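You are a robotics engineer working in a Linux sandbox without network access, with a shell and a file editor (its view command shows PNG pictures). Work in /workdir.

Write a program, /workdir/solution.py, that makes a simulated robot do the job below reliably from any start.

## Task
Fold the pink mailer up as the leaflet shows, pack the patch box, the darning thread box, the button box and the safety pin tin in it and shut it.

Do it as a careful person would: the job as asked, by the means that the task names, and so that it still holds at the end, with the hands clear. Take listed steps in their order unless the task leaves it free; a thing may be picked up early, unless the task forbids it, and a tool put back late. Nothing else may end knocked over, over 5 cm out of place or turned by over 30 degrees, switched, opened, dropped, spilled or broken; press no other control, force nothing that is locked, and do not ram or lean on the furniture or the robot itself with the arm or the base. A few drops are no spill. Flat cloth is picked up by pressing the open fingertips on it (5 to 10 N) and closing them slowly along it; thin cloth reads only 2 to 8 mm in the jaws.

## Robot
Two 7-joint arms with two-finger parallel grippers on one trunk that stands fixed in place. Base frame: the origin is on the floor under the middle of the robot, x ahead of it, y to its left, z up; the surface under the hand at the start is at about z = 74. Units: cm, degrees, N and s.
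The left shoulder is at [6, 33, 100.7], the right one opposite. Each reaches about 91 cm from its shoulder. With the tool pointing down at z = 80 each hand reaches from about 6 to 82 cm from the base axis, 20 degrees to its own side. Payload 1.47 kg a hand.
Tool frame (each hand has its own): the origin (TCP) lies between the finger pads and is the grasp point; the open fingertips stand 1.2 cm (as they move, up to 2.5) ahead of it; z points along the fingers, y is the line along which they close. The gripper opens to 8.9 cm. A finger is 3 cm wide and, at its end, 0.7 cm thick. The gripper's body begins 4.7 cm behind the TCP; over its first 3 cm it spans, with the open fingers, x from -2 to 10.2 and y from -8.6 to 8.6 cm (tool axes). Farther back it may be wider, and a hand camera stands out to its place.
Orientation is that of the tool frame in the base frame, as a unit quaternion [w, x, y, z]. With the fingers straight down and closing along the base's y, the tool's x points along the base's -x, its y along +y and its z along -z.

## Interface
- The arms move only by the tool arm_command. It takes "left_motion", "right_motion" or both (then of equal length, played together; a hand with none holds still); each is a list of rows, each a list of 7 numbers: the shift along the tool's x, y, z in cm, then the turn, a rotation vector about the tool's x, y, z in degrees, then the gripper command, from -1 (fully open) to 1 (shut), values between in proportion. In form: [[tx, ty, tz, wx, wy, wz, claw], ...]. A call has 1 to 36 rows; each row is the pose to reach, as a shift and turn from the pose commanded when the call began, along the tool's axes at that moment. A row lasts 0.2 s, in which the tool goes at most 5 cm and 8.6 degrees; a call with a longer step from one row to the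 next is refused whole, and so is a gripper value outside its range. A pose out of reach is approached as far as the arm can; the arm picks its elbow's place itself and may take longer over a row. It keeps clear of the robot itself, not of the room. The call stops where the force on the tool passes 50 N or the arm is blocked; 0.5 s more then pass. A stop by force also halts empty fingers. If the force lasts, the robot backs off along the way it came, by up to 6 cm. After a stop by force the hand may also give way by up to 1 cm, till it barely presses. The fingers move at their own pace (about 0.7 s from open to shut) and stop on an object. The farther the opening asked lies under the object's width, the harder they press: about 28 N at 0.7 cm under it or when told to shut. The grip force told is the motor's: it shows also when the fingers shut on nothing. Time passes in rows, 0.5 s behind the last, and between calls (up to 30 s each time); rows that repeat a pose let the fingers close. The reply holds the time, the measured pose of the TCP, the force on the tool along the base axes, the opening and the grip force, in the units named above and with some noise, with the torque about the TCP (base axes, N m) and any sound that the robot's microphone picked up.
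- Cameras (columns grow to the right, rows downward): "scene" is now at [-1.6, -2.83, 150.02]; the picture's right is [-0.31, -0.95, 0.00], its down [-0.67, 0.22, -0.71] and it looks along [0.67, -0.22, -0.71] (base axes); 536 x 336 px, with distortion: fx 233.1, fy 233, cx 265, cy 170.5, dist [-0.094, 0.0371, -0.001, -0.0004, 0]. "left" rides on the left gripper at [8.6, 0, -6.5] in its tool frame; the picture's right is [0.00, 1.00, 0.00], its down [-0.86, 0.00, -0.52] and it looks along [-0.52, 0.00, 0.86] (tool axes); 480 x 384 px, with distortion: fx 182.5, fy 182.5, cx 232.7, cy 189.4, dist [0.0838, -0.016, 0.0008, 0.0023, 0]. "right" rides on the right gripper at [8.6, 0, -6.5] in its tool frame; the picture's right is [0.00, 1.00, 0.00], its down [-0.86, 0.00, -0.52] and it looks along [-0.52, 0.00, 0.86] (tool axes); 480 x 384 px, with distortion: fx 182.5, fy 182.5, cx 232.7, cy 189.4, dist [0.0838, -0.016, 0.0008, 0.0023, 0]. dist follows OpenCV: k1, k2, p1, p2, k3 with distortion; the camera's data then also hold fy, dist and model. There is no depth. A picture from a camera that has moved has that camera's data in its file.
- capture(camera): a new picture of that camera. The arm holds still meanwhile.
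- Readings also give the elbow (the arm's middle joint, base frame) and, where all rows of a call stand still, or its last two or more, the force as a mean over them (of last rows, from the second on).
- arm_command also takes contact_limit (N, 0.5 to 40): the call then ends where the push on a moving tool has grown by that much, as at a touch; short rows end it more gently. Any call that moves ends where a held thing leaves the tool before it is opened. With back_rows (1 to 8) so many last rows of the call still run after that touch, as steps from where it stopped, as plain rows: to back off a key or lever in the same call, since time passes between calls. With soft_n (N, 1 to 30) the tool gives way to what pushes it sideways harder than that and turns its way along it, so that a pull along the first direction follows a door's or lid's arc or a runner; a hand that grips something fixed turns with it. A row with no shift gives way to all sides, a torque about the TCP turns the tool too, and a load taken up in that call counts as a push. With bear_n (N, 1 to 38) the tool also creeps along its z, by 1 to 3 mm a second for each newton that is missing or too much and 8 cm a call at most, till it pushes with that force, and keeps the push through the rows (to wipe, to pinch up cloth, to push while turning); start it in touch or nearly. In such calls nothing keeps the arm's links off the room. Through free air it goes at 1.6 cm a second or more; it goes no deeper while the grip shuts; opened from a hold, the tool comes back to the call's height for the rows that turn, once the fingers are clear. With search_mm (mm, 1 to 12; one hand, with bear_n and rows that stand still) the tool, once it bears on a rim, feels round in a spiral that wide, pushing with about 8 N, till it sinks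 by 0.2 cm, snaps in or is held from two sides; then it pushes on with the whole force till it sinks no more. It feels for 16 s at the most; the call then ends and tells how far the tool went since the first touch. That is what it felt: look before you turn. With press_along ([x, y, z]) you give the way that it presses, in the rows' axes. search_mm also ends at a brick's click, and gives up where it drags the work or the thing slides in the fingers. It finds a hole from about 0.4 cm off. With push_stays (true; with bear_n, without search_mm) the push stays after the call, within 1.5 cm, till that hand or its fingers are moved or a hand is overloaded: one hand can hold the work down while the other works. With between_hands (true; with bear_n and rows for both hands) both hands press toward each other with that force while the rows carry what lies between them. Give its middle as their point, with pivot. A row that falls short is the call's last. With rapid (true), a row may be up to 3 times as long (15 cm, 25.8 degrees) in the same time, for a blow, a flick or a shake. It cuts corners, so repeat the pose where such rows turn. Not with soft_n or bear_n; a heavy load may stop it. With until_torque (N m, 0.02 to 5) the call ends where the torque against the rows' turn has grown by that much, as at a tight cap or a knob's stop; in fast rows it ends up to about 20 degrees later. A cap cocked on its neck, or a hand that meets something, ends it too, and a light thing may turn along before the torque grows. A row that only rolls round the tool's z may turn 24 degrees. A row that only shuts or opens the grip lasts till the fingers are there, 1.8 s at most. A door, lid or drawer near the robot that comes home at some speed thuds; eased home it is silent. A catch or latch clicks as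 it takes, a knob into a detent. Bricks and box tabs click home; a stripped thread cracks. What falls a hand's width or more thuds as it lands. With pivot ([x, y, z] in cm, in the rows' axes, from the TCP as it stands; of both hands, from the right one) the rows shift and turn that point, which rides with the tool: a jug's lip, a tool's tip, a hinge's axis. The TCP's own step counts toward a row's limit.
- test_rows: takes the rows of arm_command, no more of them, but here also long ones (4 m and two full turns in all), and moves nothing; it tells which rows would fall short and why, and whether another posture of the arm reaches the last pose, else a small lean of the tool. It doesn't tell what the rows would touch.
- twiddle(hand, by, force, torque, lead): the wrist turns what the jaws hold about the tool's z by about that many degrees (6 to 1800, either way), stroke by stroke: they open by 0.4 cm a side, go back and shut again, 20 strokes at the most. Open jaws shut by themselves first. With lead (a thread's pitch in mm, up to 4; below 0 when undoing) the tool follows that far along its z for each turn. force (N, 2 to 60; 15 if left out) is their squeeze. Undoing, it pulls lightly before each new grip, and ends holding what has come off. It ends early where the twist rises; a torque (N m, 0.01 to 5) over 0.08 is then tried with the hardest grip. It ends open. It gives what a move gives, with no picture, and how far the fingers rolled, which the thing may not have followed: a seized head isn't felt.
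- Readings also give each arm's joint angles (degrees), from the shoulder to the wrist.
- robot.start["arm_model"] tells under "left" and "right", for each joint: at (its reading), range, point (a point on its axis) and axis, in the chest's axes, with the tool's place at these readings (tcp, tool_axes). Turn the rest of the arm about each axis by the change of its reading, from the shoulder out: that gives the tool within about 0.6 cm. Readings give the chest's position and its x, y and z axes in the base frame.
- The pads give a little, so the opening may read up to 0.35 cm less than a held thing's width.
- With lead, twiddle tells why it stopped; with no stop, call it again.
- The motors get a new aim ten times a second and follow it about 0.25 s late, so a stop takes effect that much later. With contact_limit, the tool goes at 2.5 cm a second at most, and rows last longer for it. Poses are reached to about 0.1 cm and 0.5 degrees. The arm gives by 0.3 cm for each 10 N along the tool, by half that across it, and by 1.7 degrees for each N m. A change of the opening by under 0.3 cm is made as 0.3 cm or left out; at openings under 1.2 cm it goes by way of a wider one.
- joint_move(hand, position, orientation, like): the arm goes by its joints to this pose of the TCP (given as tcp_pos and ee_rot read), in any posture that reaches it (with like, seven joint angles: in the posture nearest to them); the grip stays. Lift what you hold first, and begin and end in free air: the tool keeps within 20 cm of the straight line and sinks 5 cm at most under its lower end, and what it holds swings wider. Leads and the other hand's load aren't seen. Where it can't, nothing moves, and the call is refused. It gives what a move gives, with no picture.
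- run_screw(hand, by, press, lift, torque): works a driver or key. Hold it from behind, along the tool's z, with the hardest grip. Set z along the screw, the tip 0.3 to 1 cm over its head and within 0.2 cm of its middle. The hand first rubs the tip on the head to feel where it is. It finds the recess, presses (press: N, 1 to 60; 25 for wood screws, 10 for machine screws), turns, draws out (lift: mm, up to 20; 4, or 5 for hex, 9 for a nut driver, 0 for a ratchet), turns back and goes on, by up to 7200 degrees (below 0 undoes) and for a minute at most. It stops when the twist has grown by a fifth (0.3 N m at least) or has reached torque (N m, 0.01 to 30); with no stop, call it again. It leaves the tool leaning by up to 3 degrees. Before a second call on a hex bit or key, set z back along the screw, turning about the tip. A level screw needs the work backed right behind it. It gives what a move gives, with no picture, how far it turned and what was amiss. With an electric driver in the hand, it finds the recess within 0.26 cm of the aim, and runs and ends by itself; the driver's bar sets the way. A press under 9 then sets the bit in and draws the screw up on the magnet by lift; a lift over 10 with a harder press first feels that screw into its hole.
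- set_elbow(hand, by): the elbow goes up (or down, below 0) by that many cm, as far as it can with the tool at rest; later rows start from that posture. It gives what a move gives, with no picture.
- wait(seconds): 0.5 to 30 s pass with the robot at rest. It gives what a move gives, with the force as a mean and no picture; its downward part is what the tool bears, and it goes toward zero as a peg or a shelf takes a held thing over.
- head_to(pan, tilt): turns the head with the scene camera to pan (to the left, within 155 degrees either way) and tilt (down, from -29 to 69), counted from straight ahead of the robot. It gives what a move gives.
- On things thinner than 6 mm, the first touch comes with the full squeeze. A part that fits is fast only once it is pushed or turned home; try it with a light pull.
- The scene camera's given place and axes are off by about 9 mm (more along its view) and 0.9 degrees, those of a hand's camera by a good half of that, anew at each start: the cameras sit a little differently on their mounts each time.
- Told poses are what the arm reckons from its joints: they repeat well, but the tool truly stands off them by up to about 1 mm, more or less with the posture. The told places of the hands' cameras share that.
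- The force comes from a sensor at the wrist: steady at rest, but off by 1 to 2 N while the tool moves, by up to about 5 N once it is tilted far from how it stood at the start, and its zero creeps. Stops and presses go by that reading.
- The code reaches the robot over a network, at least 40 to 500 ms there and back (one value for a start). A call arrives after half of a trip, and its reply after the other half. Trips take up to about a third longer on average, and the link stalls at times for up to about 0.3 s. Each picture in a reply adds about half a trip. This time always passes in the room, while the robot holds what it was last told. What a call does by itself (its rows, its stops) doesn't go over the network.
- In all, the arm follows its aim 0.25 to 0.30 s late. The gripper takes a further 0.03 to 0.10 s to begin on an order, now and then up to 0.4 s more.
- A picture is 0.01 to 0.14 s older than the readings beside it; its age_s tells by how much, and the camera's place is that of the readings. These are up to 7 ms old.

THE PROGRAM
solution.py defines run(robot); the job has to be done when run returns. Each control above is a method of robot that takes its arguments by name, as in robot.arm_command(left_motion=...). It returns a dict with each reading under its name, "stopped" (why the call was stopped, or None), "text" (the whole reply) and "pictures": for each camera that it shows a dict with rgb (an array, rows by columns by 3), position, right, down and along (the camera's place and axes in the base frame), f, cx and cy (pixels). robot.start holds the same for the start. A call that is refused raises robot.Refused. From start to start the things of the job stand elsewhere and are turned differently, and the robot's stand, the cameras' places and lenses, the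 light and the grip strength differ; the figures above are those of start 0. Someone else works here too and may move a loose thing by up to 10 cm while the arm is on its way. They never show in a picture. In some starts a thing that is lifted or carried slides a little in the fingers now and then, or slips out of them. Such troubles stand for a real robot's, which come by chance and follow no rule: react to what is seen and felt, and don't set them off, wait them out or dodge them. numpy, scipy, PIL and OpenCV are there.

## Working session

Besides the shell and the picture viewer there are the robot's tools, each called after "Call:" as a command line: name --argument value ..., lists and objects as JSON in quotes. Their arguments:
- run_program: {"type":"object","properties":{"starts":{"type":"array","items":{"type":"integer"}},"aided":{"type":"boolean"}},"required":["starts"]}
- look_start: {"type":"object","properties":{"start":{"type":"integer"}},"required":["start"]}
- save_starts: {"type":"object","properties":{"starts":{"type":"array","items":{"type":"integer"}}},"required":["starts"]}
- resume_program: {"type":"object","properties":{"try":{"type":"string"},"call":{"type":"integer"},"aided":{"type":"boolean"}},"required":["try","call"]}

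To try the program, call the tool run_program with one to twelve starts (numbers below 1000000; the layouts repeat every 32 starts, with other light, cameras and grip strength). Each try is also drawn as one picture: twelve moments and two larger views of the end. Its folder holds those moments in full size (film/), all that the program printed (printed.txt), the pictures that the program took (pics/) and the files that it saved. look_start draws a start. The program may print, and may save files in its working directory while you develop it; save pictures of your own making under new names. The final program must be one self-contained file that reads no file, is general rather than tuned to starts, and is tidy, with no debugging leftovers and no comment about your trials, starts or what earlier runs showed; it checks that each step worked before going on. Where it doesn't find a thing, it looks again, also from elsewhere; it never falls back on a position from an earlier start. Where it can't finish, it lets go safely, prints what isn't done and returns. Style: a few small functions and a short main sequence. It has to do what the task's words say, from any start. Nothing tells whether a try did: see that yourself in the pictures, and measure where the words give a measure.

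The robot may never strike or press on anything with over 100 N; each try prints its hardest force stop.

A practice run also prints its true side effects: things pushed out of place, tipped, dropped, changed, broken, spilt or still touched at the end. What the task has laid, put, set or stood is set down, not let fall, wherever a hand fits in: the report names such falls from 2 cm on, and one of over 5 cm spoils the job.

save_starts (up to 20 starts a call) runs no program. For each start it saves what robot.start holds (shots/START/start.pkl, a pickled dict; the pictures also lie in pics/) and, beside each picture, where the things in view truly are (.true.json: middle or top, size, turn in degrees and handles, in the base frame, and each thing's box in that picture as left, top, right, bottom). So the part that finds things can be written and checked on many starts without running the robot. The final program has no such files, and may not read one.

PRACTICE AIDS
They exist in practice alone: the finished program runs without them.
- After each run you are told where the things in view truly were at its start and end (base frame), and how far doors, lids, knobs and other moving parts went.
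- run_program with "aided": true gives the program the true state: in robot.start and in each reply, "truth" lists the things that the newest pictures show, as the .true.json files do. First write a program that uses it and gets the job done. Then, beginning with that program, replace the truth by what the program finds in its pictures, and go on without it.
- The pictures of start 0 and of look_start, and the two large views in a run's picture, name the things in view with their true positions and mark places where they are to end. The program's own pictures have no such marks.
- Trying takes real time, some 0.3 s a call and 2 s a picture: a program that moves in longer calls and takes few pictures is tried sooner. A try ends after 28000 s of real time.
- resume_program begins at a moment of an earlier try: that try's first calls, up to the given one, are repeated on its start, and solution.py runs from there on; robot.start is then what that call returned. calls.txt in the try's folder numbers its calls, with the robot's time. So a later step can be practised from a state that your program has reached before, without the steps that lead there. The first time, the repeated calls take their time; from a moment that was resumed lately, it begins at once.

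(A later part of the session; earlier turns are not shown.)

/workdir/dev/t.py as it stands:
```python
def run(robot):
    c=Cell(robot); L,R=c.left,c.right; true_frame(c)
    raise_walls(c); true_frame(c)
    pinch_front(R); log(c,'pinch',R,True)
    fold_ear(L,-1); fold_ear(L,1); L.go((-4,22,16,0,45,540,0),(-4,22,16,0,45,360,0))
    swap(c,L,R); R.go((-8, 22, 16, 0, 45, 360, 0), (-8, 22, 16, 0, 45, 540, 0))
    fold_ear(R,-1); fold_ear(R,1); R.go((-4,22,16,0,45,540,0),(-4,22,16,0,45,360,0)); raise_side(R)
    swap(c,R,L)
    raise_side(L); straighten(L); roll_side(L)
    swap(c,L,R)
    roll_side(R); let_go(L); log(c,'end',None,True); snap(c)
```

```bash
cd /workdir; cat mk.sh; cat dev/core.py; cat dev/dbg.py
```

```text
cat dev/core.py dev/dbg.py dev/steps.py dev/t.py > solution.py; python3 -m py_compile solution.py
import cv2
import numpy as np
from scipy.spatial.transform import Rotation

TABLE = 74.0
DOWN = np.diag([-1.0, 1.0, -1.0])


def turn(axis, degrees):
    return Rotation.from_euler(axis, degrees, degrees=True).as_matrix()


def cs(degrees):
    return np.array([np.cos(np.radians(degrees)), np.sin(np.radians(degrees))])


def fingertip(width):
    """How far the fingertips stand ahead of the TCP at this opening."""
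    link = np.arccos((width / 2 - 0.9) / 5.5) - np.radians(49.85)
    return 1.2 + 3.5465 * np.sin(link) + 4.2039 * (np.cos(link) - 1)


def attitude(lean_x, lean_y, spin):
    """Tool axes with the wrist leaning toward +x and +y and the camera at the bearing spin."""
    return Rotation.from_rotvec([-lean_y, lean_x, 0], degrees=True).as_matrix() @ turn('z', spin - 180) @ DOWN


def tool_pose(way):
    axes = attitude(*way[3:6])
    return way[:3] - axes[:, 2] * fingertip(way[6]), axes


class Hand:
    """One arm. A waypoint is (fingertip x, y, z, lean x, lean y, spin, opening)."""

    def __init__(self, cell, name):
        self.cell, self.name = cell, name
        self.side = 1 if name == 'left' else -1

    def read(self, key):
        return np.array(self.cell.last[f'{self.name}_{key}'], float)

    def pose(self):
        return self.read('tcp_pos'), Rotation.from_quat(np.roll(self.read('ee_rot'), -1)).as_matrix()

    def here(self):
        """The measured pose as a waypoint in the base frame, with the opening last asked."""
        place, axes = self.pose()
        up = -axes[:2, 2]
        lean = up / max(np.linalg.norm(up), 1e-9) * np.degrees(np.arccos(np.clip(-axes[2, 2], -1, 1)))
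        flat = attitude(*lean, 0).T @ axes
        spin = np.degrees(np.arctan2(-flat[1, 0], flat[0, 0]))
        wound = self.side * (self.read('joint angles')[6] + 350)
        spin += 360 * round((wound - spin) / 360)
        width = self.cell.opening[self.name]
        return np.array([*(place + axes[:, 2] * fingertip(width)), *lean, spin, width])

    def way(self, frame, x, y, z, lean_x, lean_y, spin, width):
        """A waypoint given in a frame on the table, y counted toward this hand's own side."""
        flat = turn('z', frame[2])[:2, :2]
        return np.array([*(frame[:2] + flat @ [x, self.side * y]), TABLE + z,
                         *(flat @ [lean_x, self.side * lean_y]), frame[2] + self.side * spin, width])

    def poses(self, ways, speed):
        """Tool poses, one for each row, along straight legs through the waypoints."""
        out, last = [], self.here()
        for way in ways:
            step = np.linalg.norm(tool_pose(way)[0] - tool_pose(last)[0]) / min(speed, 4.0)
            swing = np.linalg.norm((way - last)[3:6]) / 7.5
            count = int(max(1, np.ceil(max(step, swing))))
            out += [last + (way - last) * k / count for k in range(1, count + 1)]
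            last = way
        return out + [last]

    def rows(self, ways):
        place, axes = self.pose()
        rows = []
        for way in ways:
            to_place, to_axes = tool_pose(way)
            twist = Rotation.from_matrix(axes.T @ to_axes).as_rotvec(degrees=True)
            rows.append([*(axes.T @ (to_place - place)), *twist, np.clip(1 - 2 * way[6] / 8.9, -1, 1)])
        return np.array(rows).tolist()

    def follow(self, ways, speed=4.0, **options):
        """Play the waypoints; returns why the arm stopped, or None."""
        todo = self.poses(ways, speed)
        while todo:
            part, todo = todo[:36], todo[36:]
            self.cell.call('arm_command', **{f'{self.name}_motion': self.rows(part)}, **options)
            self.cell.opening[self.name] = part[-1][6]
            if self.cell.last['stopped']:
                return self.cell.last['stopped']
            if todo:
                todo = self.poses(todo[:-1] or todo, 4.0)

    def go(self, *spots, speed=4.0, **options):
        """Follow waypoints given in the mailer's frame."""
        return self.follow([self.way(self.cell.frame, *spot) for spot in spots], speed, **options)

    def rise(self, height):
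        for _ in range(3):
            way = self.here()
            way[2] = max(way[2], TABLE + height)
            if not self.follow([way]):
                break

    def bear(self, ways, force, along, speed=1.0, **options):
        """Follow the waypoints while pushing with that force along a direction of the base frame."""
        return self.follow(ways, speed, bear_n=force, press_along=(self.pose()[1].T @ along).tolist(), **options)

    def press(self, force):
        """Bear straight down, with no side load; the push stays until the hand moves again."""
        self.bear([self.here()] * 3, force, [0, 0, -1], push_stays=True)
        way = self.here()
        way[:2] += self.read('contact_force')[:2] / 12
        self.bear([way] * 2, force, [0, 0, -1], push_stays=True)


class Cell:
    def __init__(self, robot):
        self.robot, self.last = robot, robot.start
        self.opening = {name: float(self.last[f'{name}_width']) for name in ('left', 'right')}
        self.left, self.right = Hand(self, 'left'), Hand(self, 'right')
        self.frame = np.zeros(3)

    def call(self, control, **arguments):
        self.last = {**self.last, **getattr(self.robot, control)(**arguments)}
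        return self.last

# ---------------- development helpers ----------------
np.set_printoptions(precision=1, suppress=True, linewidth=200)
_SH={'left':'L','right':'R','front':'f','back':'b','ear':'E','wall':'W','inner':'i','outer':'o','top':'t','lid':'l','wing':'G','tuck':'T','flap':''}
ANG={}
def angles(r):
    a={''.join(_SH[w] for w in t['name'].split()[2:]):t['now'] for t in r.get('truth',[]) if 'now' in t}
    ANG.update(a); return a
def thing(r,name='pink mailer'):
    for t in r.get('truth',[]):
        if t['name']==name: return t
def true_frame(c):
    m=thing(c.last)
    if m: c.frame=np.array([*m['centre'][:2],(m['yaw']+90+180)%360-180])
    return c.frame
def dbg_panels(A):
    g=lambda k:A.get(k,0.)
    def H(p,ax,a):
        T=np.eye(4); R=Rotation.from_rotvec(np.array(ax,float)*a,degrees=True).as_matrix(); p=np.array([*p,.15]); T[:3,:3]=R; T[:3,3]=p-R@p; return T
    rect=lambda x0,x1,y0,y1:[(x0,y0),(x1,y0),(x1,y1),(x0,y1)]
    P={'base':(np.eye(4),rect(-5.15,5.15,-9.3,9.3))}
    f=H((-5.13,0),(0,1,0),g('fW')); b=H((5.16,0),(0,-1,0),g('bW')); l=b@H((12.88,0),(0,-1,0),g('l'))
    P['fW']=(f,rect(-12.8,-5.13,-9,9)); P['bW']=(b,rect(5.16,12.88,-9,9)); P['l']=(l,rect(12.88,22.84,-8.22,8.22))
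    P['T']=(l@H((22.84,0),(0,-1,0),g('T')),[(22.84,-7.75),(28.5,-7.75),(29.85,-6.4),(29.85,6.4),(28.5,7.75),(22.84,7.75)])
    for n,s in (('L',1),('R',-1)):
        m=lambda q,sx=1:[(sx*x,s*y) for x,y in q]; ax=(s,0,0)
        ear=[(5.45,9),(12.65,9),(12.55,11.2),(11.1,13.7),(5.45,13.7)]
        P[n+'fE']=(f@H((0,9*s),ax,g(n+'fE')),m(ear,-1)); P[n+'bE']=(b@H((0,9*s),ax,g(n+'bE')),m(ear))
        P[n+'G']=(l@H((0,8.22*s),ax,g(n+'lG')),m([(13.1,8.22),(13.3,9.6),(14.3,11.7),(16,13.8),(18,15.2),(19.8,14.5),(21.2,11.6),(22.3,8.22)]))
        o=H((0,9.32*s),ax,g(n+'oW')); t=o@H((0,17.02*s),ax,g(n+'Wt')); i=t@H((0,17.7*s),ax,g(n+'iW'))
        P[n+'oW']=(o,m(rect(-5.3,5.3,9.32,17.02))); P[n+'iW']=(i,m([(-4.9,17.7),(4.9,17.7),(4.6,25.3),(-4.6,25.3)]))
    return P
def dbg_grip(w):
    t=fingertip(w); out={}
    def box(x0,x1,y0,y1,z0,z1,s=.8):
        g=np.meshgrid(*[np.linspace(a,b,max(2,int(abs(b-a)/s)+1)) for a,b in ((x0,x1),(y0,y1),(z0,z1))]); return np.stack(g,-1).reshape(-1,3)
    both=lambda p:np.vstack([p,p*[1,-1,1]])
    out['tip']=both(box(-1.5,1.5,w/2,w/2+.6,t-1.1,t-.05,.3))
    out['finger']=both(box(-1.4,1.4,w/2,w/2+1.15,t-4,t-1.2,.4))
    k=5+.41*w
    out['knuckle']=both(np.vstack([box(-1.5,1.5,w/2+1,w/2+2.5,t-5.7,t-5.2,.6),box(-1.6,1.6,1,k,-5,-3.8,.6)]))
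    out['body']=box(-3.7,3.7,-4.6,4.6,-12,-6,1.2); out['palm']=box(-2,2,-4,4,-6,-4.7,1.)
    out['conn']=box(-5.8,-3.7,-1.5,1.5,-12.2,-8.3,1.); out['cam']=box(3.7,11,-2.1,2.1,-10,-6.6,1.)
    out['wrist']=box(-4,4,-4,4,-28,-12,2.)
    return out
def dbg_near(c,h,A=None,lim=.45,way=None):
    place,axes=h.pose() if way is None else tool_pose(way); w=float(h.read('width')) if way is None else way[6]
    Q=turn('z',c.frame[2]); M=np.array([*c.frame[:2],TABLE]); res=[]
    pan=dbg_panels(ANG if A is None else A)
    for gn,p in dbg_grip(max(w,0)).items():
        q=(p@axes.T+place-M)@Q
        if gn!='tip' and q[:,2].min()<lim: res.append(f'{gn}-table{q[:,2].min():.1f}')
        for pn,(T,poly) in pan.items():
            u=(q-T[:3,3])@T[:3,:3]; v=u[abs(u[:,2]-.15)<lim+.3]
            if not len(v): continue
            poly=np.array(poly); e=np.roll(poly,-1,0)-poly; n=np.c_[e[:,1],-e[:,0]]/np.linalg.norm(e,axis=1)[:,None]
            if (n[0]@(poly.mean(0)-poly[0]))>0: n=-n
            d=np.hypot(np.maximum(((v[:,None,:2]-poly)*n).sum(-1).max(1),0),np.maximum(abs(v[:,2]-.15)-.15,0)).min()
            if d<lim: res.append(f'{gn}-{pn}{d:.1f}')
    return res
def dbg_hands(pa,wa,pb,wb):
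    from scipy.spatial import cKDTree
    P=[np.vstack(list(dbg_grip(max(w,0)).values()))@p[1].T+p[0] for p,w in ((pa,wa),(pb,wb))]
    return cKDTree(P[0]).query(P[1][::3],distance_upper_bound=4)[0].min()
_last={}
def log(c,tag='',h=None,full=False):
    r=c.last; A=angles(r); m=thing(r); Q=turn('z',c.frame[2]); s=f'{tag:6s}#{c.n}'
    for k in ([h] if h else [c.left,c.right]):
        s+=f" {k.name[0].upper()}{(Q.T@(k.here()[:3]-[*c.frame[:2],TABLE]))} F{Q.T@k.read('contact_force')}"
        if c.opening[k.name]<1.5 and k.read('width')>.1: s+=f" w{k.read('width'):.2f}"
    s+=' '+' '.join(f'{k}={v:.0f}' for k,v in sorted(A.items()) if (abs(v-_last.get(k,0))>1.5 or full and abs(v)>1.5))
    _last.update({k:v for k,v in A.items() if abs(v-_last.get(k,0))>1.5})
    if m:
        d=np.r_[Q[:2,:2].T@(m['centre'][:2]-c.frame[:2]),(m['yaw']+90-c.frame[2]+180)%360-180]
        if abs(d[:2]).max()>.15 or abs(d[2])>.9 or m['tilt']>1: s+=f" dM{d} tilt{m['tilt']}"
    if h: s+=' '+','.join(dbg_near(c,h))
    print(s,flush=True)
_call=Cell.call; Cell.n=0
def _dcall(c,control,**a):
    r=_call(c,control,**a); c.n+=1; angles(r)
    with open('trace.txt','a') as f: f.write(repr((c.n,control,[(h.here().round(1).tolist(),r[h.name+'_joint angles'],r[h.name+'_elbow']) for h in (c.left,c.right)],dict(ANG)))+'\n')
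    ex=[x for x in r['text'].split('head pan, tilt')[-1].split('\n')[1:] if x and not x.startswith(('stops so far','Pictures','truth','hardest press'))]
    ex+=[l for l in r['text'].split('head pan, tilt')[0].split('\n') if 'reach' in l or 'sound' in l or 'hear' in l]
    ex=[x.replace('; the commanded pose is now the measured one','') for x in ex if 'left the tool' not in x]
    if ex and control!='capture': print(f'  !{c.n}',' | '.join(ex)[:220],flush=True)
    return r
Cell.call=_dcall
_poses=Hand.poses
def _dposes(h,ways,speed):
    out=_poses(h,ways,speed); o=h.cell.right if h.side>0 else h.cell.left
    if np.linalg.norm(np.array(out)[:,:3]-o.here()[:3],axis=1).min()<35 and DBG_HANDS:
        d=min(dbg_hands(tool_pose(w),w[6],o.pose(),float(o.read('width'))) for w in out[::max(1,len(out)//8)]+[out[-1]])
        if d<2: print(f'  HANDS {d:.1f} at call {h.cell.n+1}')
    return out
DBG_HANDS=True
Hand.poses=_dposes
def snap(c,cam='scene'): c.call('capture',camera=cam)
```

```bash
cd /workdir; cat dev/steps.py; cat dev/t.py; ls runs | tail -5; ls dev tmp
```

```text
FRONT, BACK, SIDE, RIM = 5.13, 5.16, 9.32, 7.85
HOLD = (0, 35, 270)


def pin(hand, x, y, width):
    """Hold the flat card down with open fingers."""
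    hand.go((x, y, 10, *HOLD, width))
    hand.go((x, y, 3, *HOLD, width), (x, y, 1.7, *HOLD, width), speed=2.5)
    hand.press(25)


def lift_edge(hand, edge, inward, length, grip, height):
    """Raise a flat edge by the friction of one pad and lay it back, so that it stays a little up."""
    inward = np.array(inward)

    def spot(advance, z):
        return (*(edge + inward * (advance + 4.445)), z + 0.2, *(-2.6 * inward), grip, 8.9)

    def arc(z):
        return length - np.sqrt(length ** 2 - z ** 2)

    frame = hand.cell.frame
    along = (hand.way(frame, *spot(1, 0)) - hand.way(frame, *spot(0, 0)))[:3]
    for _ in range(3):
        hand.go(spot(-1.2, 9))
        hand.go(spot(-1.2, 2), spot(-1.2, 0), speed=1.5)
        hand.bear([hand.way(frame, *spot(-1.2, 0.07))] * 14, 8, along)
        start = (hand.here() - hand.way(frame, *spot(0, 0)))[:3] @ along
        log(hand.cell, 'pre', hand)
        hand.go(*[spot(start + 0.15 * min(z, 1) + 0.01 * z + arc(z), z) for z in (0.2, 0.4, 0.7, *np.linspace(1, height, 12))])
        held = hand.read('contact_force') @ along < -1
        log(hand.cell, 'lift', hand)
        hand.go(*[spot(start + arc(z), z) for z in np.linspace(height, 4, 5)], spot(-2, 4), speed=2)
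        if held:
            return


def front_spot(angle):
    x, z = np.array([-FRONT, 0.15]) + 6.3 * cs(180 - angle) + 0.6 * cs(270 - angle)
    return (x, 3, max(z, 0.7), -40, 0, 270, 0)


def back_spot(angle, radius=21, lean=45):
    x, z = np.array([BACK, 0.15]) + radius * cs(angle) + (0.3 + 1.5 * cs(angle)[1]) * cs(angle - 90)
    return (x, 5, max(z, 0.7), 0, lean, 360, 0)


def raise_walls(c):
    L, R = c.left, c.right
    L.go((-10, 8, 14, -2.6, 0, 270, 8.9))
    pin(R, 9.3, 0, 4.5)
    lift_edge(L, (-12.8, 3), (1, 0), 17.8, 270, 12)
    L.go((-16, 3, 6, -40, 0, 270, 0), (-14.5, 3, 0.7, -40, 0, 270, 0), front_spot(0))
    R.rise(10)
    pin(R, 0, 3, 2); log(c, 'pin', R)
    L.go(*[front_spot(a) for a in range(10, 81, 10)], speed=1.5); log(c, 'fw', L)
    L.go(front_spot(50), (-15, 3, 7, -40, 0, 270, 0), (-12, 12, 16, 0, 0, 300, 0),
         (10, 22, 16, 0, 45, 360, 0), (26, 12, 8, 0, 45, 360, 0), (26, 10, 0.7, 0, 45, 360, 0), back_spot(0))
    L.go(*[back_spot(a) for a in range(10, 71, 10)], speed=2); log(c, 'bw', L)
    L.go(*[back_spot(a) for a in range(60, 19, -10)]); log(c, 'bw', L)
    R.rise(12); true_frame(c)
    pin(R, 0, 21.3, 7); log(c, 'pin', R)
    L.go(*[back_spot(a) for a in range(30, 131, 10)], back_spot(134, 21, 15), speed=2); log(c, 'bw', L)
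    L.go(back_spot(133, 9, 15), speed=2); log(c, 'bw', L)
    L.press(9); log(c, 'press', L); print(ANG['bW'])
    c.call('wait', seconds=25); print(ANG['bW'])
    L.go(back_spot(130, 9, 15), back_spot(125, 21, 15), back_spot(120),
         *[back_spot(a) for a in range(110, 69, -10)], (14, 20, 22, 0, 45, 360, 0), speed=2); log(c, 'rel', L); print(ANG['bW'])
    L.go((-14, 18, 18, 0, 0, 300, 0), (-15, 3, 9, -40, 0, 270, 0), (-14, 3, 3, -40, 0, 270, 0), front_spot(20))
    L.go(*[front_spot(a) for a in range(30, 146, 5)], speed=1.5); log(c, 'fw', L)
    L.press(10); log(c, 'press', L)
    c.call('wait', seconds=25)
    L.go(*[front_spot(a) for a in range(130, 59, -10)], (-12, 6, 12, -40, 0, 270, 0), (-8, 22, 16, 0, 45, 360, 0), (-8, 22, 16, 0, 45, 540, 0)); log(c, 'rel', L, True)
    R.rise(14)


def pinch_front(hand):
    """Hold the box by its front wall, upright and down on the table."""
    hand.go((-FRONT - 0.5, 4.3, 14, *HOLD, 6))
    hand.go((-FRONT - 0.5, 4.3, 5, *HOLD, 6), (-FRONT, 4.3, 5, *HOLD, 3), speed=2)
    hand.go(*[(-FRONT, 4.3, 5, *HOLD, w) for w in (2, 1.5, 1, 0.5, 0, 0, 0)])
    hand.press(7)


def let_go(hand):
    way = hand.here()
    way[2] += 0.1
    way[6] = 5
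    way[:3] += hand.pose()[1][:, 2] * (fingertip(5) - fingertip(0))
    hand.follow([way] * 3)
    hand.rise(16)


def fold_ear(hand, end):
    pose = (0, 45, 540, 0)
    path = []
    for angle in range(-12, 76, 12):
        x, y = np.array([FRONT, 9.0]) + 3.6 * cs(90 + angle) + 0.15 * cs(angle)
        path.append((x + 1.5, y + 0.46))
    path += [(1.7, 9.6), (1.6, 7.5), (1.6, 6.1)]
    spots = [(end * x, y, 1.1, *pose) for x, y in path]
    hand.go((end * 8, 19, 6, *pose), spots[0])
    hand.go(*spots[1:], speed=1); log(hand.cell, 'ear', hand)
    hand.cell.call('wait', seconds=3)
    hand.go((end * 1.6, 12, 1.5, *pose), (end * 1.6, 18, 5, *pose), speed=2); log(hand.cell, 'rel', hand)


def side_spot(angle):
    y, z = np.array([SIDE, 0.15]) + 13.5 * cs(angle) + 0.6 * cs(angle - 90)
    return (-1.5, y, max(z, 0.7), 0, 40, 360, 0)


def raise_side(hand):
    hand.go((-4, 24, 16, 0, 40, 360, 0), (-2.8, 23, 14, 0, 2.6, 360, 8.9))
    lift_edge(hand, (-2.8, 25.3), (0, -1), 8.2, 360, 6)
    hand.go((-1.5, 28, 6, 0, 40, 360, 0), (-1.5, 26.5, 0.7, 0, 40, 360, 0), side_spot(0)); log(hand.cell, 'wedge', hand)
    hand.go(*[side_spot(a) for a in range(10, 91, 10)], speed=2); log(hand.cell, 'side', hand, True)
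    hand.go(*[side_spot(a) for a in range(80, 39, -10)], (-2, 26, 14, 0, 40, 360, 0)); log(hand.cell, 'rel', hand)


def straighten(hand):
    hand.go((-2, 24, 24, 0, 45, 360, 0), (15, 18, 24, 0, 45, 360, 0), back_spot(65))
    hand.go(*[back_spot(a) for a in range(70, 116, 5)], speed=2); log(hand.cell, 'lid', hand)
    hand.go(*[back_spot(a) for a in range(110, 79, -10)], (9, 18, 24, 0, 45, 360, 0), speed=2); log(hand.cell, 'rel', hand)


def roll_spot(angle):
    width = 6 * (angle - 90) / 90
    y, z = np.array([SIDE, RIM]) + 5.6 * cs(angle) + 0.15 * cs(angle - 90)
    return (-1, y + width / 2 + 0.65, z, -8, 0, 180, width)


def roll_side(hand):
    c = hand.cell
    edge = [(-1, SIDE + 0.9 + 15.8 * cs(a)[0], 15.8 * cs(a)[1] - 2.3, -8, 0, 180, 0) for a in range(30, 91, 10)]
    hand.go((-4, 24, 22, 0, 10, 270, 0), (-1, 27, 18, -8, 0, 180, 0), (-1, 27, 8, -8, 0, 180, 0), edge[0])
    hand.go(*edge, speed=2); log(c, 'side', hand)
    hand.go(*[roll_spot(a) for a in range(90, 181, 10)], speed=1); log(c, 'roll', hand)
    hand.go((-0.3, 7.2, 3.7, -8, 0, 180, 6), speed=0.7); log(c, 'down', hand)
    hand.go(*[(-0.3, 9.5 - max(w, 1) / 2, 3.7, -8, 0, 180, w) for w in np.linspace(6, 0, 16)]); log(c, 'shut', hand)
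    hand.go(*[(-0.3, 9, 3.9, -8, 0, 180, 3)] * 3); log(c, 'open', hand, True)
    hand.rise(16)


def swap(c, holder, worker):
    let_go(worker); true_frame(c)
    worker.go((-6, 22, 18, 0, 35, 300, 0))
    holder.go((-6, 12, 18, *HOLD, 6))
    pinch_front(holder); log(c, 'pinch', holder)
def run(robot):
    c=Cell(robot); L,R=c.left,c.right; true_frame(c)
    raise_walls(c); true_frame(c)
    pinch_front(R); log(c,'pinch',R,True)
    fold_ear(L,-1); fold_ear(L,1); L.go((-4,22,16,0,45,540,0),(-4,22,16,0,45,360,0))
    swap(c,L,R); R.go((-8, 22, 16, 0, 45, 360, 0), (-8, 22, 16, 0, 45, 540, 0))
    fold_ear(R,-1); fold_ear(R,1); R.go((-4,22,16,0,45,540,0),(-4,22,16,0,45,360,0)); raise_side(R)
    swap(c,R,L)
    raise_side(L); straighten(L); roll_side(L)
    swap(c,L,R)
    roll_side(R); let_go(L); log(c,'end',None,True); snap(c)
036_start19
037_start19
038_start19
039_start19
040_start19
dev:
core.py
dbg.py
e1.py
e10.py
e11.py
e2.py
e3.py
e4.py
e5.py
e6.py
e7.py
e8.py
e9.py
elb.py
lib0.py
mont.py
s1.py
steps.py
t.py

tmp:
a.png
b.png
e3b.py
geo.py
k.py
m.png
o.png
ortho.py
post.py
s0.png
top.py
top0.png
top1.png
```

```bash
cd /workdir; cat runs/040_start19/printed.txt; cat dev/elb.py; python3 dev/elb.py runs/040_start19 | head -60
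```

```text
pre   #8 L[-8.2  2.9  0.2] F[-8.2 -1.8  4.2]  tip-base0.1,tip-fW0.0
lift  #9 L[-3.4  3.1 12.2] F[-6.5  0.7  3.7] LoW=3 RoW=3 bW=37 fW=10 dM[ 1.4  0.1 -1. ] tilt37 
pin   #17 R[ 0.3 -2.9  1.1] F[ 0.   0.6 24. ] LoW=0 RoW=1 bW=11 fW=22 dM[ 0.5  0.  -2. ] tilt0 tip-base0.0
fw    #18 L[-6.8  3.   6.4] F[-3.  -0.2  0.8] fW=75 dM[ 0.5  0.  -2. ] tilt0 tip-fW0.0,finger-fW0.1
bw    #20 L[13.9  5.  19.3] F[ 1.2 -0.3  0.4] T=3 bW=68 fW=36 l=9 dM[ 0.5  0.  -3. ] tilt0 
bw    #21 L[25.2  5.   6.6] F[ 0.1  0.1 -0.2] T=1 bW=28 l=1 dM[ 0.5  0.  -3. ] tilt0 finger-T0.0,knuckle-T0.0
pin   #26 R[  0.1 -21.2   1. ] F[-1.5  0.5 25.5]  tip-RiW0.0
bw    #27 L[-8.4  5.1 16.2] F[0.7 0.4 0.5] l=6 
bw    #28 L[-0.   4.9  7.5] F[0.9 0.1 1.3] bW=133 l=4 tip-l0.0
press #30 L[0.1 4.9 6.3] F[ 0.4 -0.3  4. ] LbE=-4 RbE=-4 bW=138 tip-l0.0
137.8
145.2
rel   #32 L[13.9 20.  21.7] F[ 0.1 -0.3  0.2] LbE=-8 RbE=-8 bW=86 
85.6
fw    #34 L[-0.4  3.   4.3] F[-0.9 -0.5  2.9] fW=128 l=1 dM[ 1.6 -0.2 -3. ] tilt0 tip-fW0.0,finger-fW0.0
press #36 L[-0.4  3.   3.2] F[-1.4  0.1  6.3] LfE=-2 RfE=-2 fW=136 dM[ 1.6 -0.2 -3. ] tilt0 tip-fW0.0,finger-fW0.0
rel   #39 L[-8.  22.1 16. ] F[ 0.3 -0.1  0.5] RbE=-8 dM[ 1.6 -0.2 -3. ] tilt0 
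pinch #46 R[-5.1 -4.3  5. ] F[-0.2  1.   6.6] w0.31 RbE=-8 bW=82 fW=90 dM[ 0.2 -0.2  0. ] tilt0 tip-fW0.0,finger-fW0.0
ear   #48 L[-1.6  6.1  1.1] F[1.1 0.7 0.3] LfE=152 dM[ 0.3 -0.4 -1. ] tilt0 tip-base0.4,tip-LfE0.2
rel   #50 L[-1.6 18.   5. ] F[-0.1 -0.2 -0.3] LfE=87 dM[ 0.2 -0.3  0. ] tilt0 
ear   #52 L[1.3 5.5 0.9] F[0.3 0.3 0.2] LbE=142 LfE=108 dM[ 0.3 -0.4 -1. ] tilt0 tip-base0.2,tip-LbE0.0,finger-LbE0.0,conn-LG0.0
rel   #54 L[ 1.6 18.1  5. ] F[ 0.3 -0.2  0.1] LbE=81 LfE=87 dM[ 0.2 -0.4  0. ] tilt0 
pinch #64 L[-5.1  4.3  5.1] F[-0.1  0.2  6.9] w0.27 bW=79 tip-fW0.0,finger-fW0.0
ear   #67 R[-1.5 -6.1  1.2] F[ 1.4 -0.3 -0.5] RfE=146 tip-RfE0.0,finger-RfE0.1
rel   #69 R[ -1.7 -18.    5. ] F[ 1.   0.1 -0.6] RfE=83 
ear   #71 R[ 1.6 -6.1  1.1] F[-0.1  0.1 -0.3] RbE=148 tip-base0.4,tip-RbE0.0,conn-RG0.2
rel   #73 R[  1.7 -17.9   4.9] F[ 0.6  0.3 -0.5] RbE=85 
pre   #78 R[ -2.8 -20.3   0.2] F[ 1.  -7.6  0.4]  dM[0.1 0.3 0. ] tilt0 tip-RoW0.1,tip-RiW0.0
lift  #79 R[ -2.8 -17.3   6.4] F[ 0.7 -3.4  2.9] RWt=14 RiW=38 dM[0.1 0.4 0. ] tilt0 tip-RiW0.0
wedge #81 R[ -0.8 -24.2   1. ] F[  3.  -21.9   5.9] RWt=-0 RiW=18 dM[0.1 1.3 1. ] tilt0 tip-RiW0.0,finger-RiW0.0
  !82 stopped in row 3 (right hand): the force on the tool passed its limit at 50 N (the readings are from after the stop)
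side  #82 R[ -1.1 -23.2   1.9] F[ 0.3  0.4 -0.5] LbE=81 LfE=87 RWt=3 RiW=20 bW=79 fW=90 dM[-0.   1.7  1. ] tilt0 tip-RiW0.0,finger-RiW0.0
rel   #83 R[ -2.  -26.1  14.1] F[ 0.5  0.5 -0.4] RiW=23 dM[0.1 1.7 1. ] tilt0 
pinch #92 R[-5.  -4.3  4.6] F[0.5 0.4 5.9] w0.27 RoW=17 dM[ 0.3 -0.2 -1. ] tilt0 tip-fW0.0,finger-fW0.0
pre   #96 L[-2.8 20.4  0.3] F[0.2 7.7 1. ]  dM[ 0.3 -0.4  0. ] tilt0 tip-LoW0.2,tip-LiW0.0
lift  #97 L[-2.8 17.4  6.3] F[-0.6  4.2  3.6] LWt=14 LiW=38 dM[ 0.4 -0.5 -1. ] tilt0 tip-LiW0.0
wedge #99 L[-1.5 22.8  0.7] F[0.3 0.4 0.4] LWt=3 LiW=20 LoW=4 dM[ 0.3 -0.3 -1. ] tilt0 finger-LiW0.0
side  #100 L[-1.6  9.9 13.6] F[0.3 0.3 0.3] LWt=8 LfE=88 LiW=27 LoW=74 RbE=85 RfE=83 RoW=17 bW=78 fW=90 dM[ 0.3 -0.3 -1. ] tilt0 tip-LiW0.0
rel   #101 L[-2.  26.  14.1] F[ 0.4 -0.2  0.2] LiW=16 RWt=1 dM[ 0.3 -0.3 -1. ] tilt0 
lid   #103 L[-2.1  5.1 20.1] F[3.1 0.1 1.3] RlG=-5 RoW=4 T=6 bW=93 fW=92 l=28 dM[ 0.2 -0.2  0. ] tilt4 tip-T0.0,finger-T0.0
rel   #104 L[ 8.9 17.9 23.8] F[ 0.6 -0.3  0. ] RlG=-1 RoW=11 bW=88 fW=90 l=11 dM[ 0.3 -0.2  0. ] tilt0 
side  #106 L[-1.  10.2 13.6] F[ 0.2 -0.2  0. ] T=2 dM[ 0.3 -0.2 -1. ] tilt0 
  HANDS 1.2 at call 107
roll  #107 L[-0.9  7.4  7.9] F[ 0.3 -0.1  0.2] LoW=13 dM[ 0.3 -0.2 -1. ] tilt0 conn-T0.1
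down  #108 L[-0.3  7.2  3.7] F[ 0.5 -0.3  0.5] LWt=1 dM[ 0.3 -0.2 -1. ] tilt0 tip-LbE0.3,finger-LbE0.3,conn-l0.3,conn-T0.3,conn-LG0.4
shut  #109 L[-0.2  8.9  3.8] F[ 0.6 -2.9  0.2] w0.31 LbE=89 LfE=89 bW=84 dM[ 0.2 -0.2 -1. ] tilt0 tip-LfE0.0,tip-LbE0.0,finger-LfE0.0,finger-LbE0.0
open  #110 L[-0.3  9.   3.8] F[ 0.5 -0.2  0.7] LbE=81 LfE=87 LoW=13 RbE=85 RfE=82 RoW=11 bW=84 fW=90 dM[ 0.2 -0.2 -1. ] tilt0 
pinch #120 L[-5.1  4.3  4.6] F[0.3 0.7 8.4] w0.27  tip-fW0.0,finger-fW0.0
side  #122 R[ -1.1 -10.3  13.5] F[ 0.2 -0.6  0.6] RWt=12 RfE=87 RiW=50 RoW=60 tip-RiW0.0
  HANDS 1.4 at call 123
roll  #123 R[-0.9 -7.3  8.4] F[-2.2 -0.3  8.2] RbE=88 RfE=89 RiW=89 RoW=81 tip-RiW0.0
down  #124 R[-0.2 -7.5  3.4] F[ 2.  -3.9  4.7] RWt=65 RbE=90 RiW=82 RoW=90 dM[0.1 0.3 0. ] tilt0 
shut  #125 R[-0.3 -8.8  3.7] F[ 1.2 -3.1  4.3] w3.39 RWt=67 RiW=113 dM[-0.1  0.5  0. ] tilt0 
open  #126 R[-0.3 -8.9  3.9] F[ 1.2 -0.7  4.3] LbE=81 LfE=87 LoW=14 RWt=65 RbE=90 RfE=90 RiW=114 RoW=90 fW=90 dM[-0.   0.4  0. ] tilt0 
end   #130 L[-5.3  4.5 15.9] F[ 0.5 -0.6  0.1] R[-0.5 -8.9 16. ] F[ 0.1  0.9 -0.1] LfE=87 RWt=37 RbE=85 RfE=83 RiW=68 fW=84 l=11
import sys,numpy as np
T=[eval(l) for l in open(f'runs/{sys.argv[1]}/trace.txt')]
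for k,h in enumerate('LR'):
    s=1-2*k; e=np.array([t[2][k][2] for t in T]); q=np.array([t[2][k][1] for t in T]); i=np.argsort(-s*e[:,1])[:3]
    print(h,'elbow out',[(T[j][0],float(s*e[j,1])) for j in i],'x min',e[:,0].min(),'z min',e[:,2].min(),'q',q.min(0).round().tolist(),q.max(0).round().tolist())
    if len(sys.argv)>2:
        last=None
        for t in T:
            if t[2][k][0]!=last and (last is None or abs(np.array(t[2][k][2])-le).max()>float(sys.argv[2])): print(' ',t[0],np.round(t[2][k][0]).astype(int).tolist(),np.round(t[2][k][1]).astype(int).tolist(),np.round(t[2][k][2]).astype(int).tolist()); le=np.array(t[2][k][2]); last=t[2][k][0]Traceback (most recent call last):
  File "/workdir/dev/elb.py", line 2, in <module>
    T=[eval(l) for l in open(f'runs/{sys.argv[1]}/trace.txt')]
                        ~~~~^^^^^^^^^^^^^^^^^^^^^^^^^^^^^^^^^
FileNotFoundError: [Errno 2] No such file or directory: 'runs/runs/040_start19/trace.txt'
```

View /workdir/runs/040_start19/film.png

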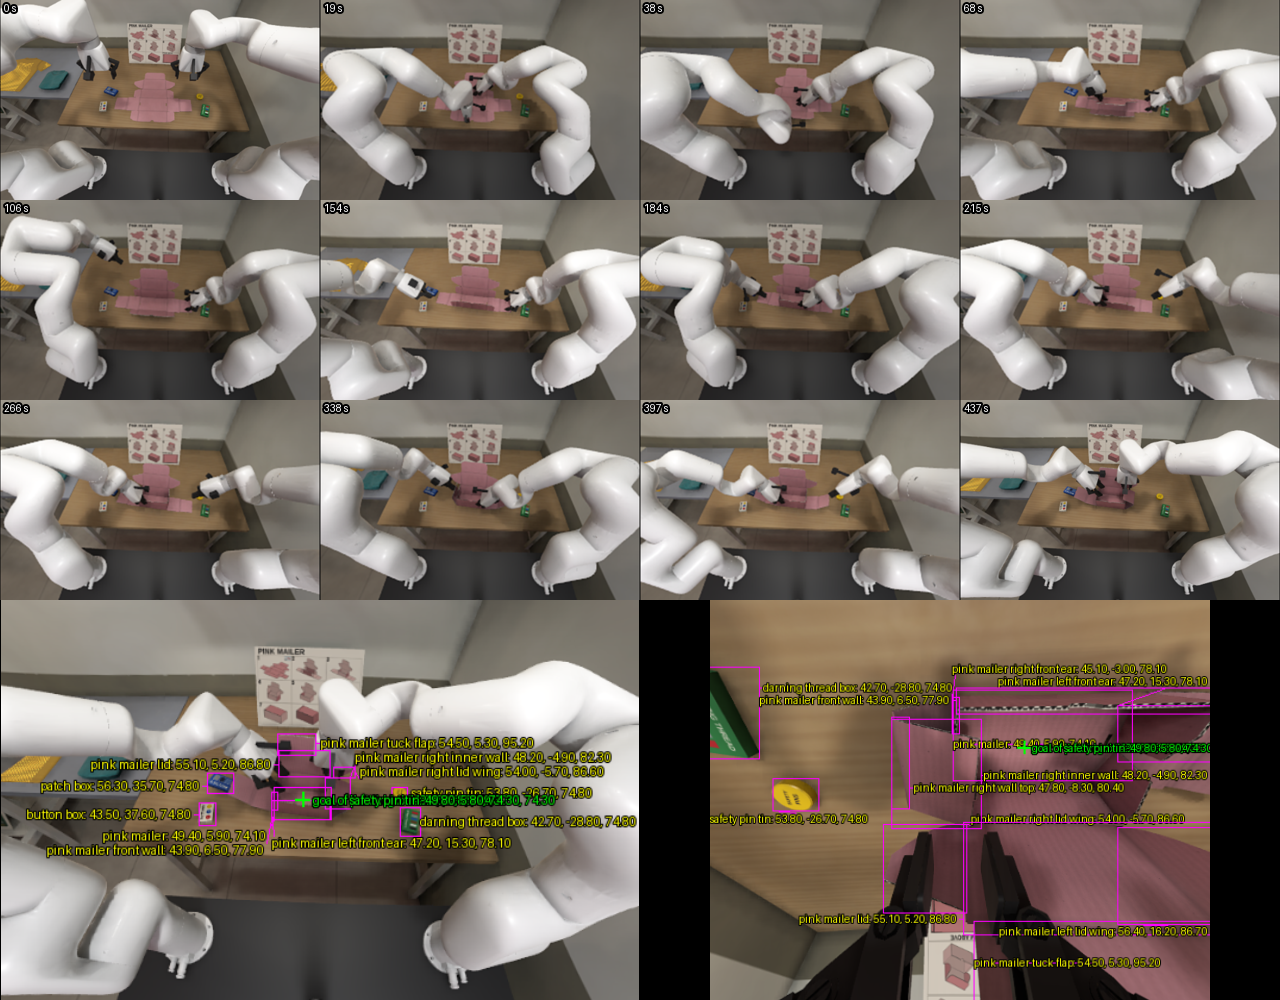

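```bash
cd /workdir; grep -il "click" runs/*/printed.txt runs/*/calls.txt 2>/dev/null; cat runs/038_start19/printed.txt | tail -25; echo; cat runs/039_start19/printed.txt | tail -32; head -5 runs/038_start19/calls.txt; ls runs/038_start19 runs/038_start19/pics | head -40
```

```text
roll  #1 L[-0.4  8.2 12.1] F[0.6 1.5 0.2] LWt=17 LbE=90 LfE=90 LiW=13 LoW=90 fW=90 tip-LiW0.1
roll  #2 L[-0.5  7.1 10.2] F[0.2 0.4 1.5] LWt=49 l=7 tip-LiW0.1
roll  #3 L[-0.5  7.3  8. ] F[ 0.4 -0.4  2.2] LWt=70 LiW=23 tip-LiW0.1
down  #4 L[-0.5  7.1  6.5] F[ 0.2 -0.2  1.7] LWt=72 LiW=38 bW=73 tip-LiW0.0
down  #5 L[-0.5  7.3  5. ] F[ 0.8 -0.6  1.6] LWt=75 LiW=50 tip-LiW0.0
down  #6 L[-0.5  7.1  3.7] F[ 0.1 -1.3  0.6] LWt=77 LiW=56 tip-LiW0.0
shut  #7 L[-0.5  8.   3.6] F[ 0.9  0.8 -0.3] LWt=80 LiW=75 tip-LfE0.3,tip-LoW0.0,tip-LiW0.0,finger-LfE0.3,finger-LoW0.0,finger-LiW0.4
3.0 1.3
shut  #8 L[-0.5  8.7  3.7] F[ 0.8 -0.5 -0.3] LiW=89 tip-LfE0.3,tip-LoW0.0,tip-LiW0.0,finger-LfE0.3,finger-LoW0.0,finger-LiW0.2
1.76 4.2
shut  #9 L[-0.5  8.9  3.7] F[ 0.4 -2.7  0.3] w1.36 LWt=72 LiW=103 tip-LfE0.4,tip-LoW0.1,tip-LiW0.0,finger-LfE0.4,finger-LoW0.1,finger-LiW0.0
1.36 9.4
shut  #10 L[-0.5  9.1  3.8] F[-0.4 -0.5  2.9] w0.94 LWt=70 LiW=110 tip-LfE0.2,tip-LbE0.4,tip-LoW0.1,tip-LiW0.0,finger-LfE0.2,finger-LoW0.1,finger-LiW0.0
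0.94 24.9
open  #12 L[-0.4  9.   3.8] F[ 0.1 -0.1  0.1] LWt=69 LbE=90 LfE=90 LiW=110 LoW=90 bW=72 fW=90 
up    #13 L[-0.5  9.  16.1] F[0.3 0.  0.3] LWt=69 bW=72 fW=90 l=7 

  !122 hardest press of base, trunk or arm so far: 67 N
shut  #122 L[-0.5  8.9  3.7] F[-1.  -2.5 -0.1] w0.97 LWt=68 LiW=112 LoW=90 dM[ 0.2 -0.1  0. ] tilt0 tip-LfE0.2,tip-LbE0.3,tip-LoW0.0,tip-LiW0.1,finger-LfE0.2,finger-LoW0.0,finger-LiW0.1
{'stopped': None, 'clock': 383.0, 'chest position': [-0.0, -0.02, 100.72], 'chest axes': [[1.0, 0.0, 0.0002], [0.0, 1.0, 0.0], [-0.0002, 0.0, 1.0]], 'head pan, tilt': [1.3, 55.6], 'hardest press of base, trunk or arm so far': '67 N', 'stops so far': 11}
  !123 hardest press of base, trunk or arm so far: 67 N
open  #123 L[-0.4  9.1  3.8] F[ 0.3 -1.4  0.5] LWt=62 LbE=89 LfE=89 LiW=105 LoW=90 bW=77 fW=89 dM[ 0.2 -0.1  0. ] tilt0 tip-LiW0.0,finger-LiW0.3
  !124 hardest press of base, trunk or arm so far: 67 N
  !125 hardest press of base, trunk or arm so far: 67 N
  !126 hardest press of base, trunk or arm so far: 67 N
  !127 hardest press of base, trunk or arm so far: 67 N
  !128 hardest press of base, trunk or arm so far: 67 N
  !129 hardest press of base, trunk or arm so far: 67 N
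  !130 hardest press of base, trunk or arm so far: 67 N
  !131 hardest press of base, trunk or arm so far: 67 N
  !132 hardest press of base, trunk or arm so far: 67 N
  !133 hardest press of base, trunk or arm so far: 67 N
pinch #133 L[-5.1  5.5  4.8] F[ 1.2 -1.6  6.3] w0.27 LWt=43 LbE=76 LfE=83 LiW=71 LoW=31 dM[0.1 0.2 0. ] tilt0 tip-fW0.0,finger-fW0.0,finger-LfE0.0,knuckle-LiW0.0
  !134 hardest press of base, trunk or arm so far: 67 N | stopped in row 3 (right hand): the arm was blocked (forearm on something outside); the commanded pose is now the measured one | STOP stopped in row 3 (right hand): the a
  !135 hardest press of base, trunk or arm so far: 81 N | stopped in row 2 (right hand): the arm was blocked (forearm on something outside); the commanded pose is now the measured one | STOP stopped in row 2 (right hand): the a
side  #135 R[ -2.6 -24.1  15. ] F[ 0.9  0.1 -0.6]  dM[-0.   0.3  0. ] tilt0 
  !136 hardest press of base, trunk or arm so far: 81 N | stopped in row 2 (right hand): the arm was blocked; the commanded pose is now the measured one | STOP stopped in row 2 (right hand): the arm was blocked; the commanded p
roll  #136 R[ -2.4 -24.2  15.2] F[ 0.4 -0.1 -0.8]  dM[-0.   0.2  0. ] tilt0 
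  !137 hardest press of base, trunk or arm so far: 81 N
down  #137 R[-0.6 -7.2  3.6] F[-0.2  0.4  0.1]  dM[-0.   0.2  0. ] tilt0 
  !138 hardest press of base, trunk or arm so far: 81 N
shut  #138 R[-0.4 -9.   3.7] F[-0.2  0.9  0. ]  dM[-0.   0.2  0. ] tilt0 
{'stopped': None, 'clock': 427.2, 'chest position': [-0.01, -0.01, 100.72], 'chest axes': [[1.0, 0.0, 0.0], [0.0, 1.0, 0.0], [0.0, 0.0, 1.0]], 'head pan, tilt': [1.3, 55.6], 'hardest press of base, trunk or arm so far': '81 N', 'stops so far': 14}
  !139 hardest press of base, trunk or arm so far: 81 N
open  #139 R[-0.5 -9.   4. ] F[-0.2  0.2  0.1] LbE=76 LfE=82 LiW=71 LoW=31 RWt=11 RbE=-9 fW=89 dM[-0.   0.2  0. ] tilt0 
  !140 hardest press of base, trunk or arm so far: 81 N
  !141 hardest press of base, trunk or arm so far: 81 N
  !142 hardest press of base, trunk or arm so far: 81 N
end   #142 L[-5.3  5.7 16. ] F[ 0.5 -0.5  0.4] R[-0.5 -9.  16. ] F[ 0.1  0.8 -0.4] LWt=38 LfE=82 LiW=59 RbE=-9 fW=83 dM[ 0.4  0.4 -2. ] tilt0
1 3.5 s arm_command
2 7.1 s arm_command
3 8.9 s arm_command
4 11.0 s arm_command
5 12.4 s arm_command
runs/038_start19:
calls.txt
film
film.png
pics
printed.txt
solution.py

runs/038_start19/pics:
115_scene.json
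115_scene.png
118_scene.json
118_scene.png
```

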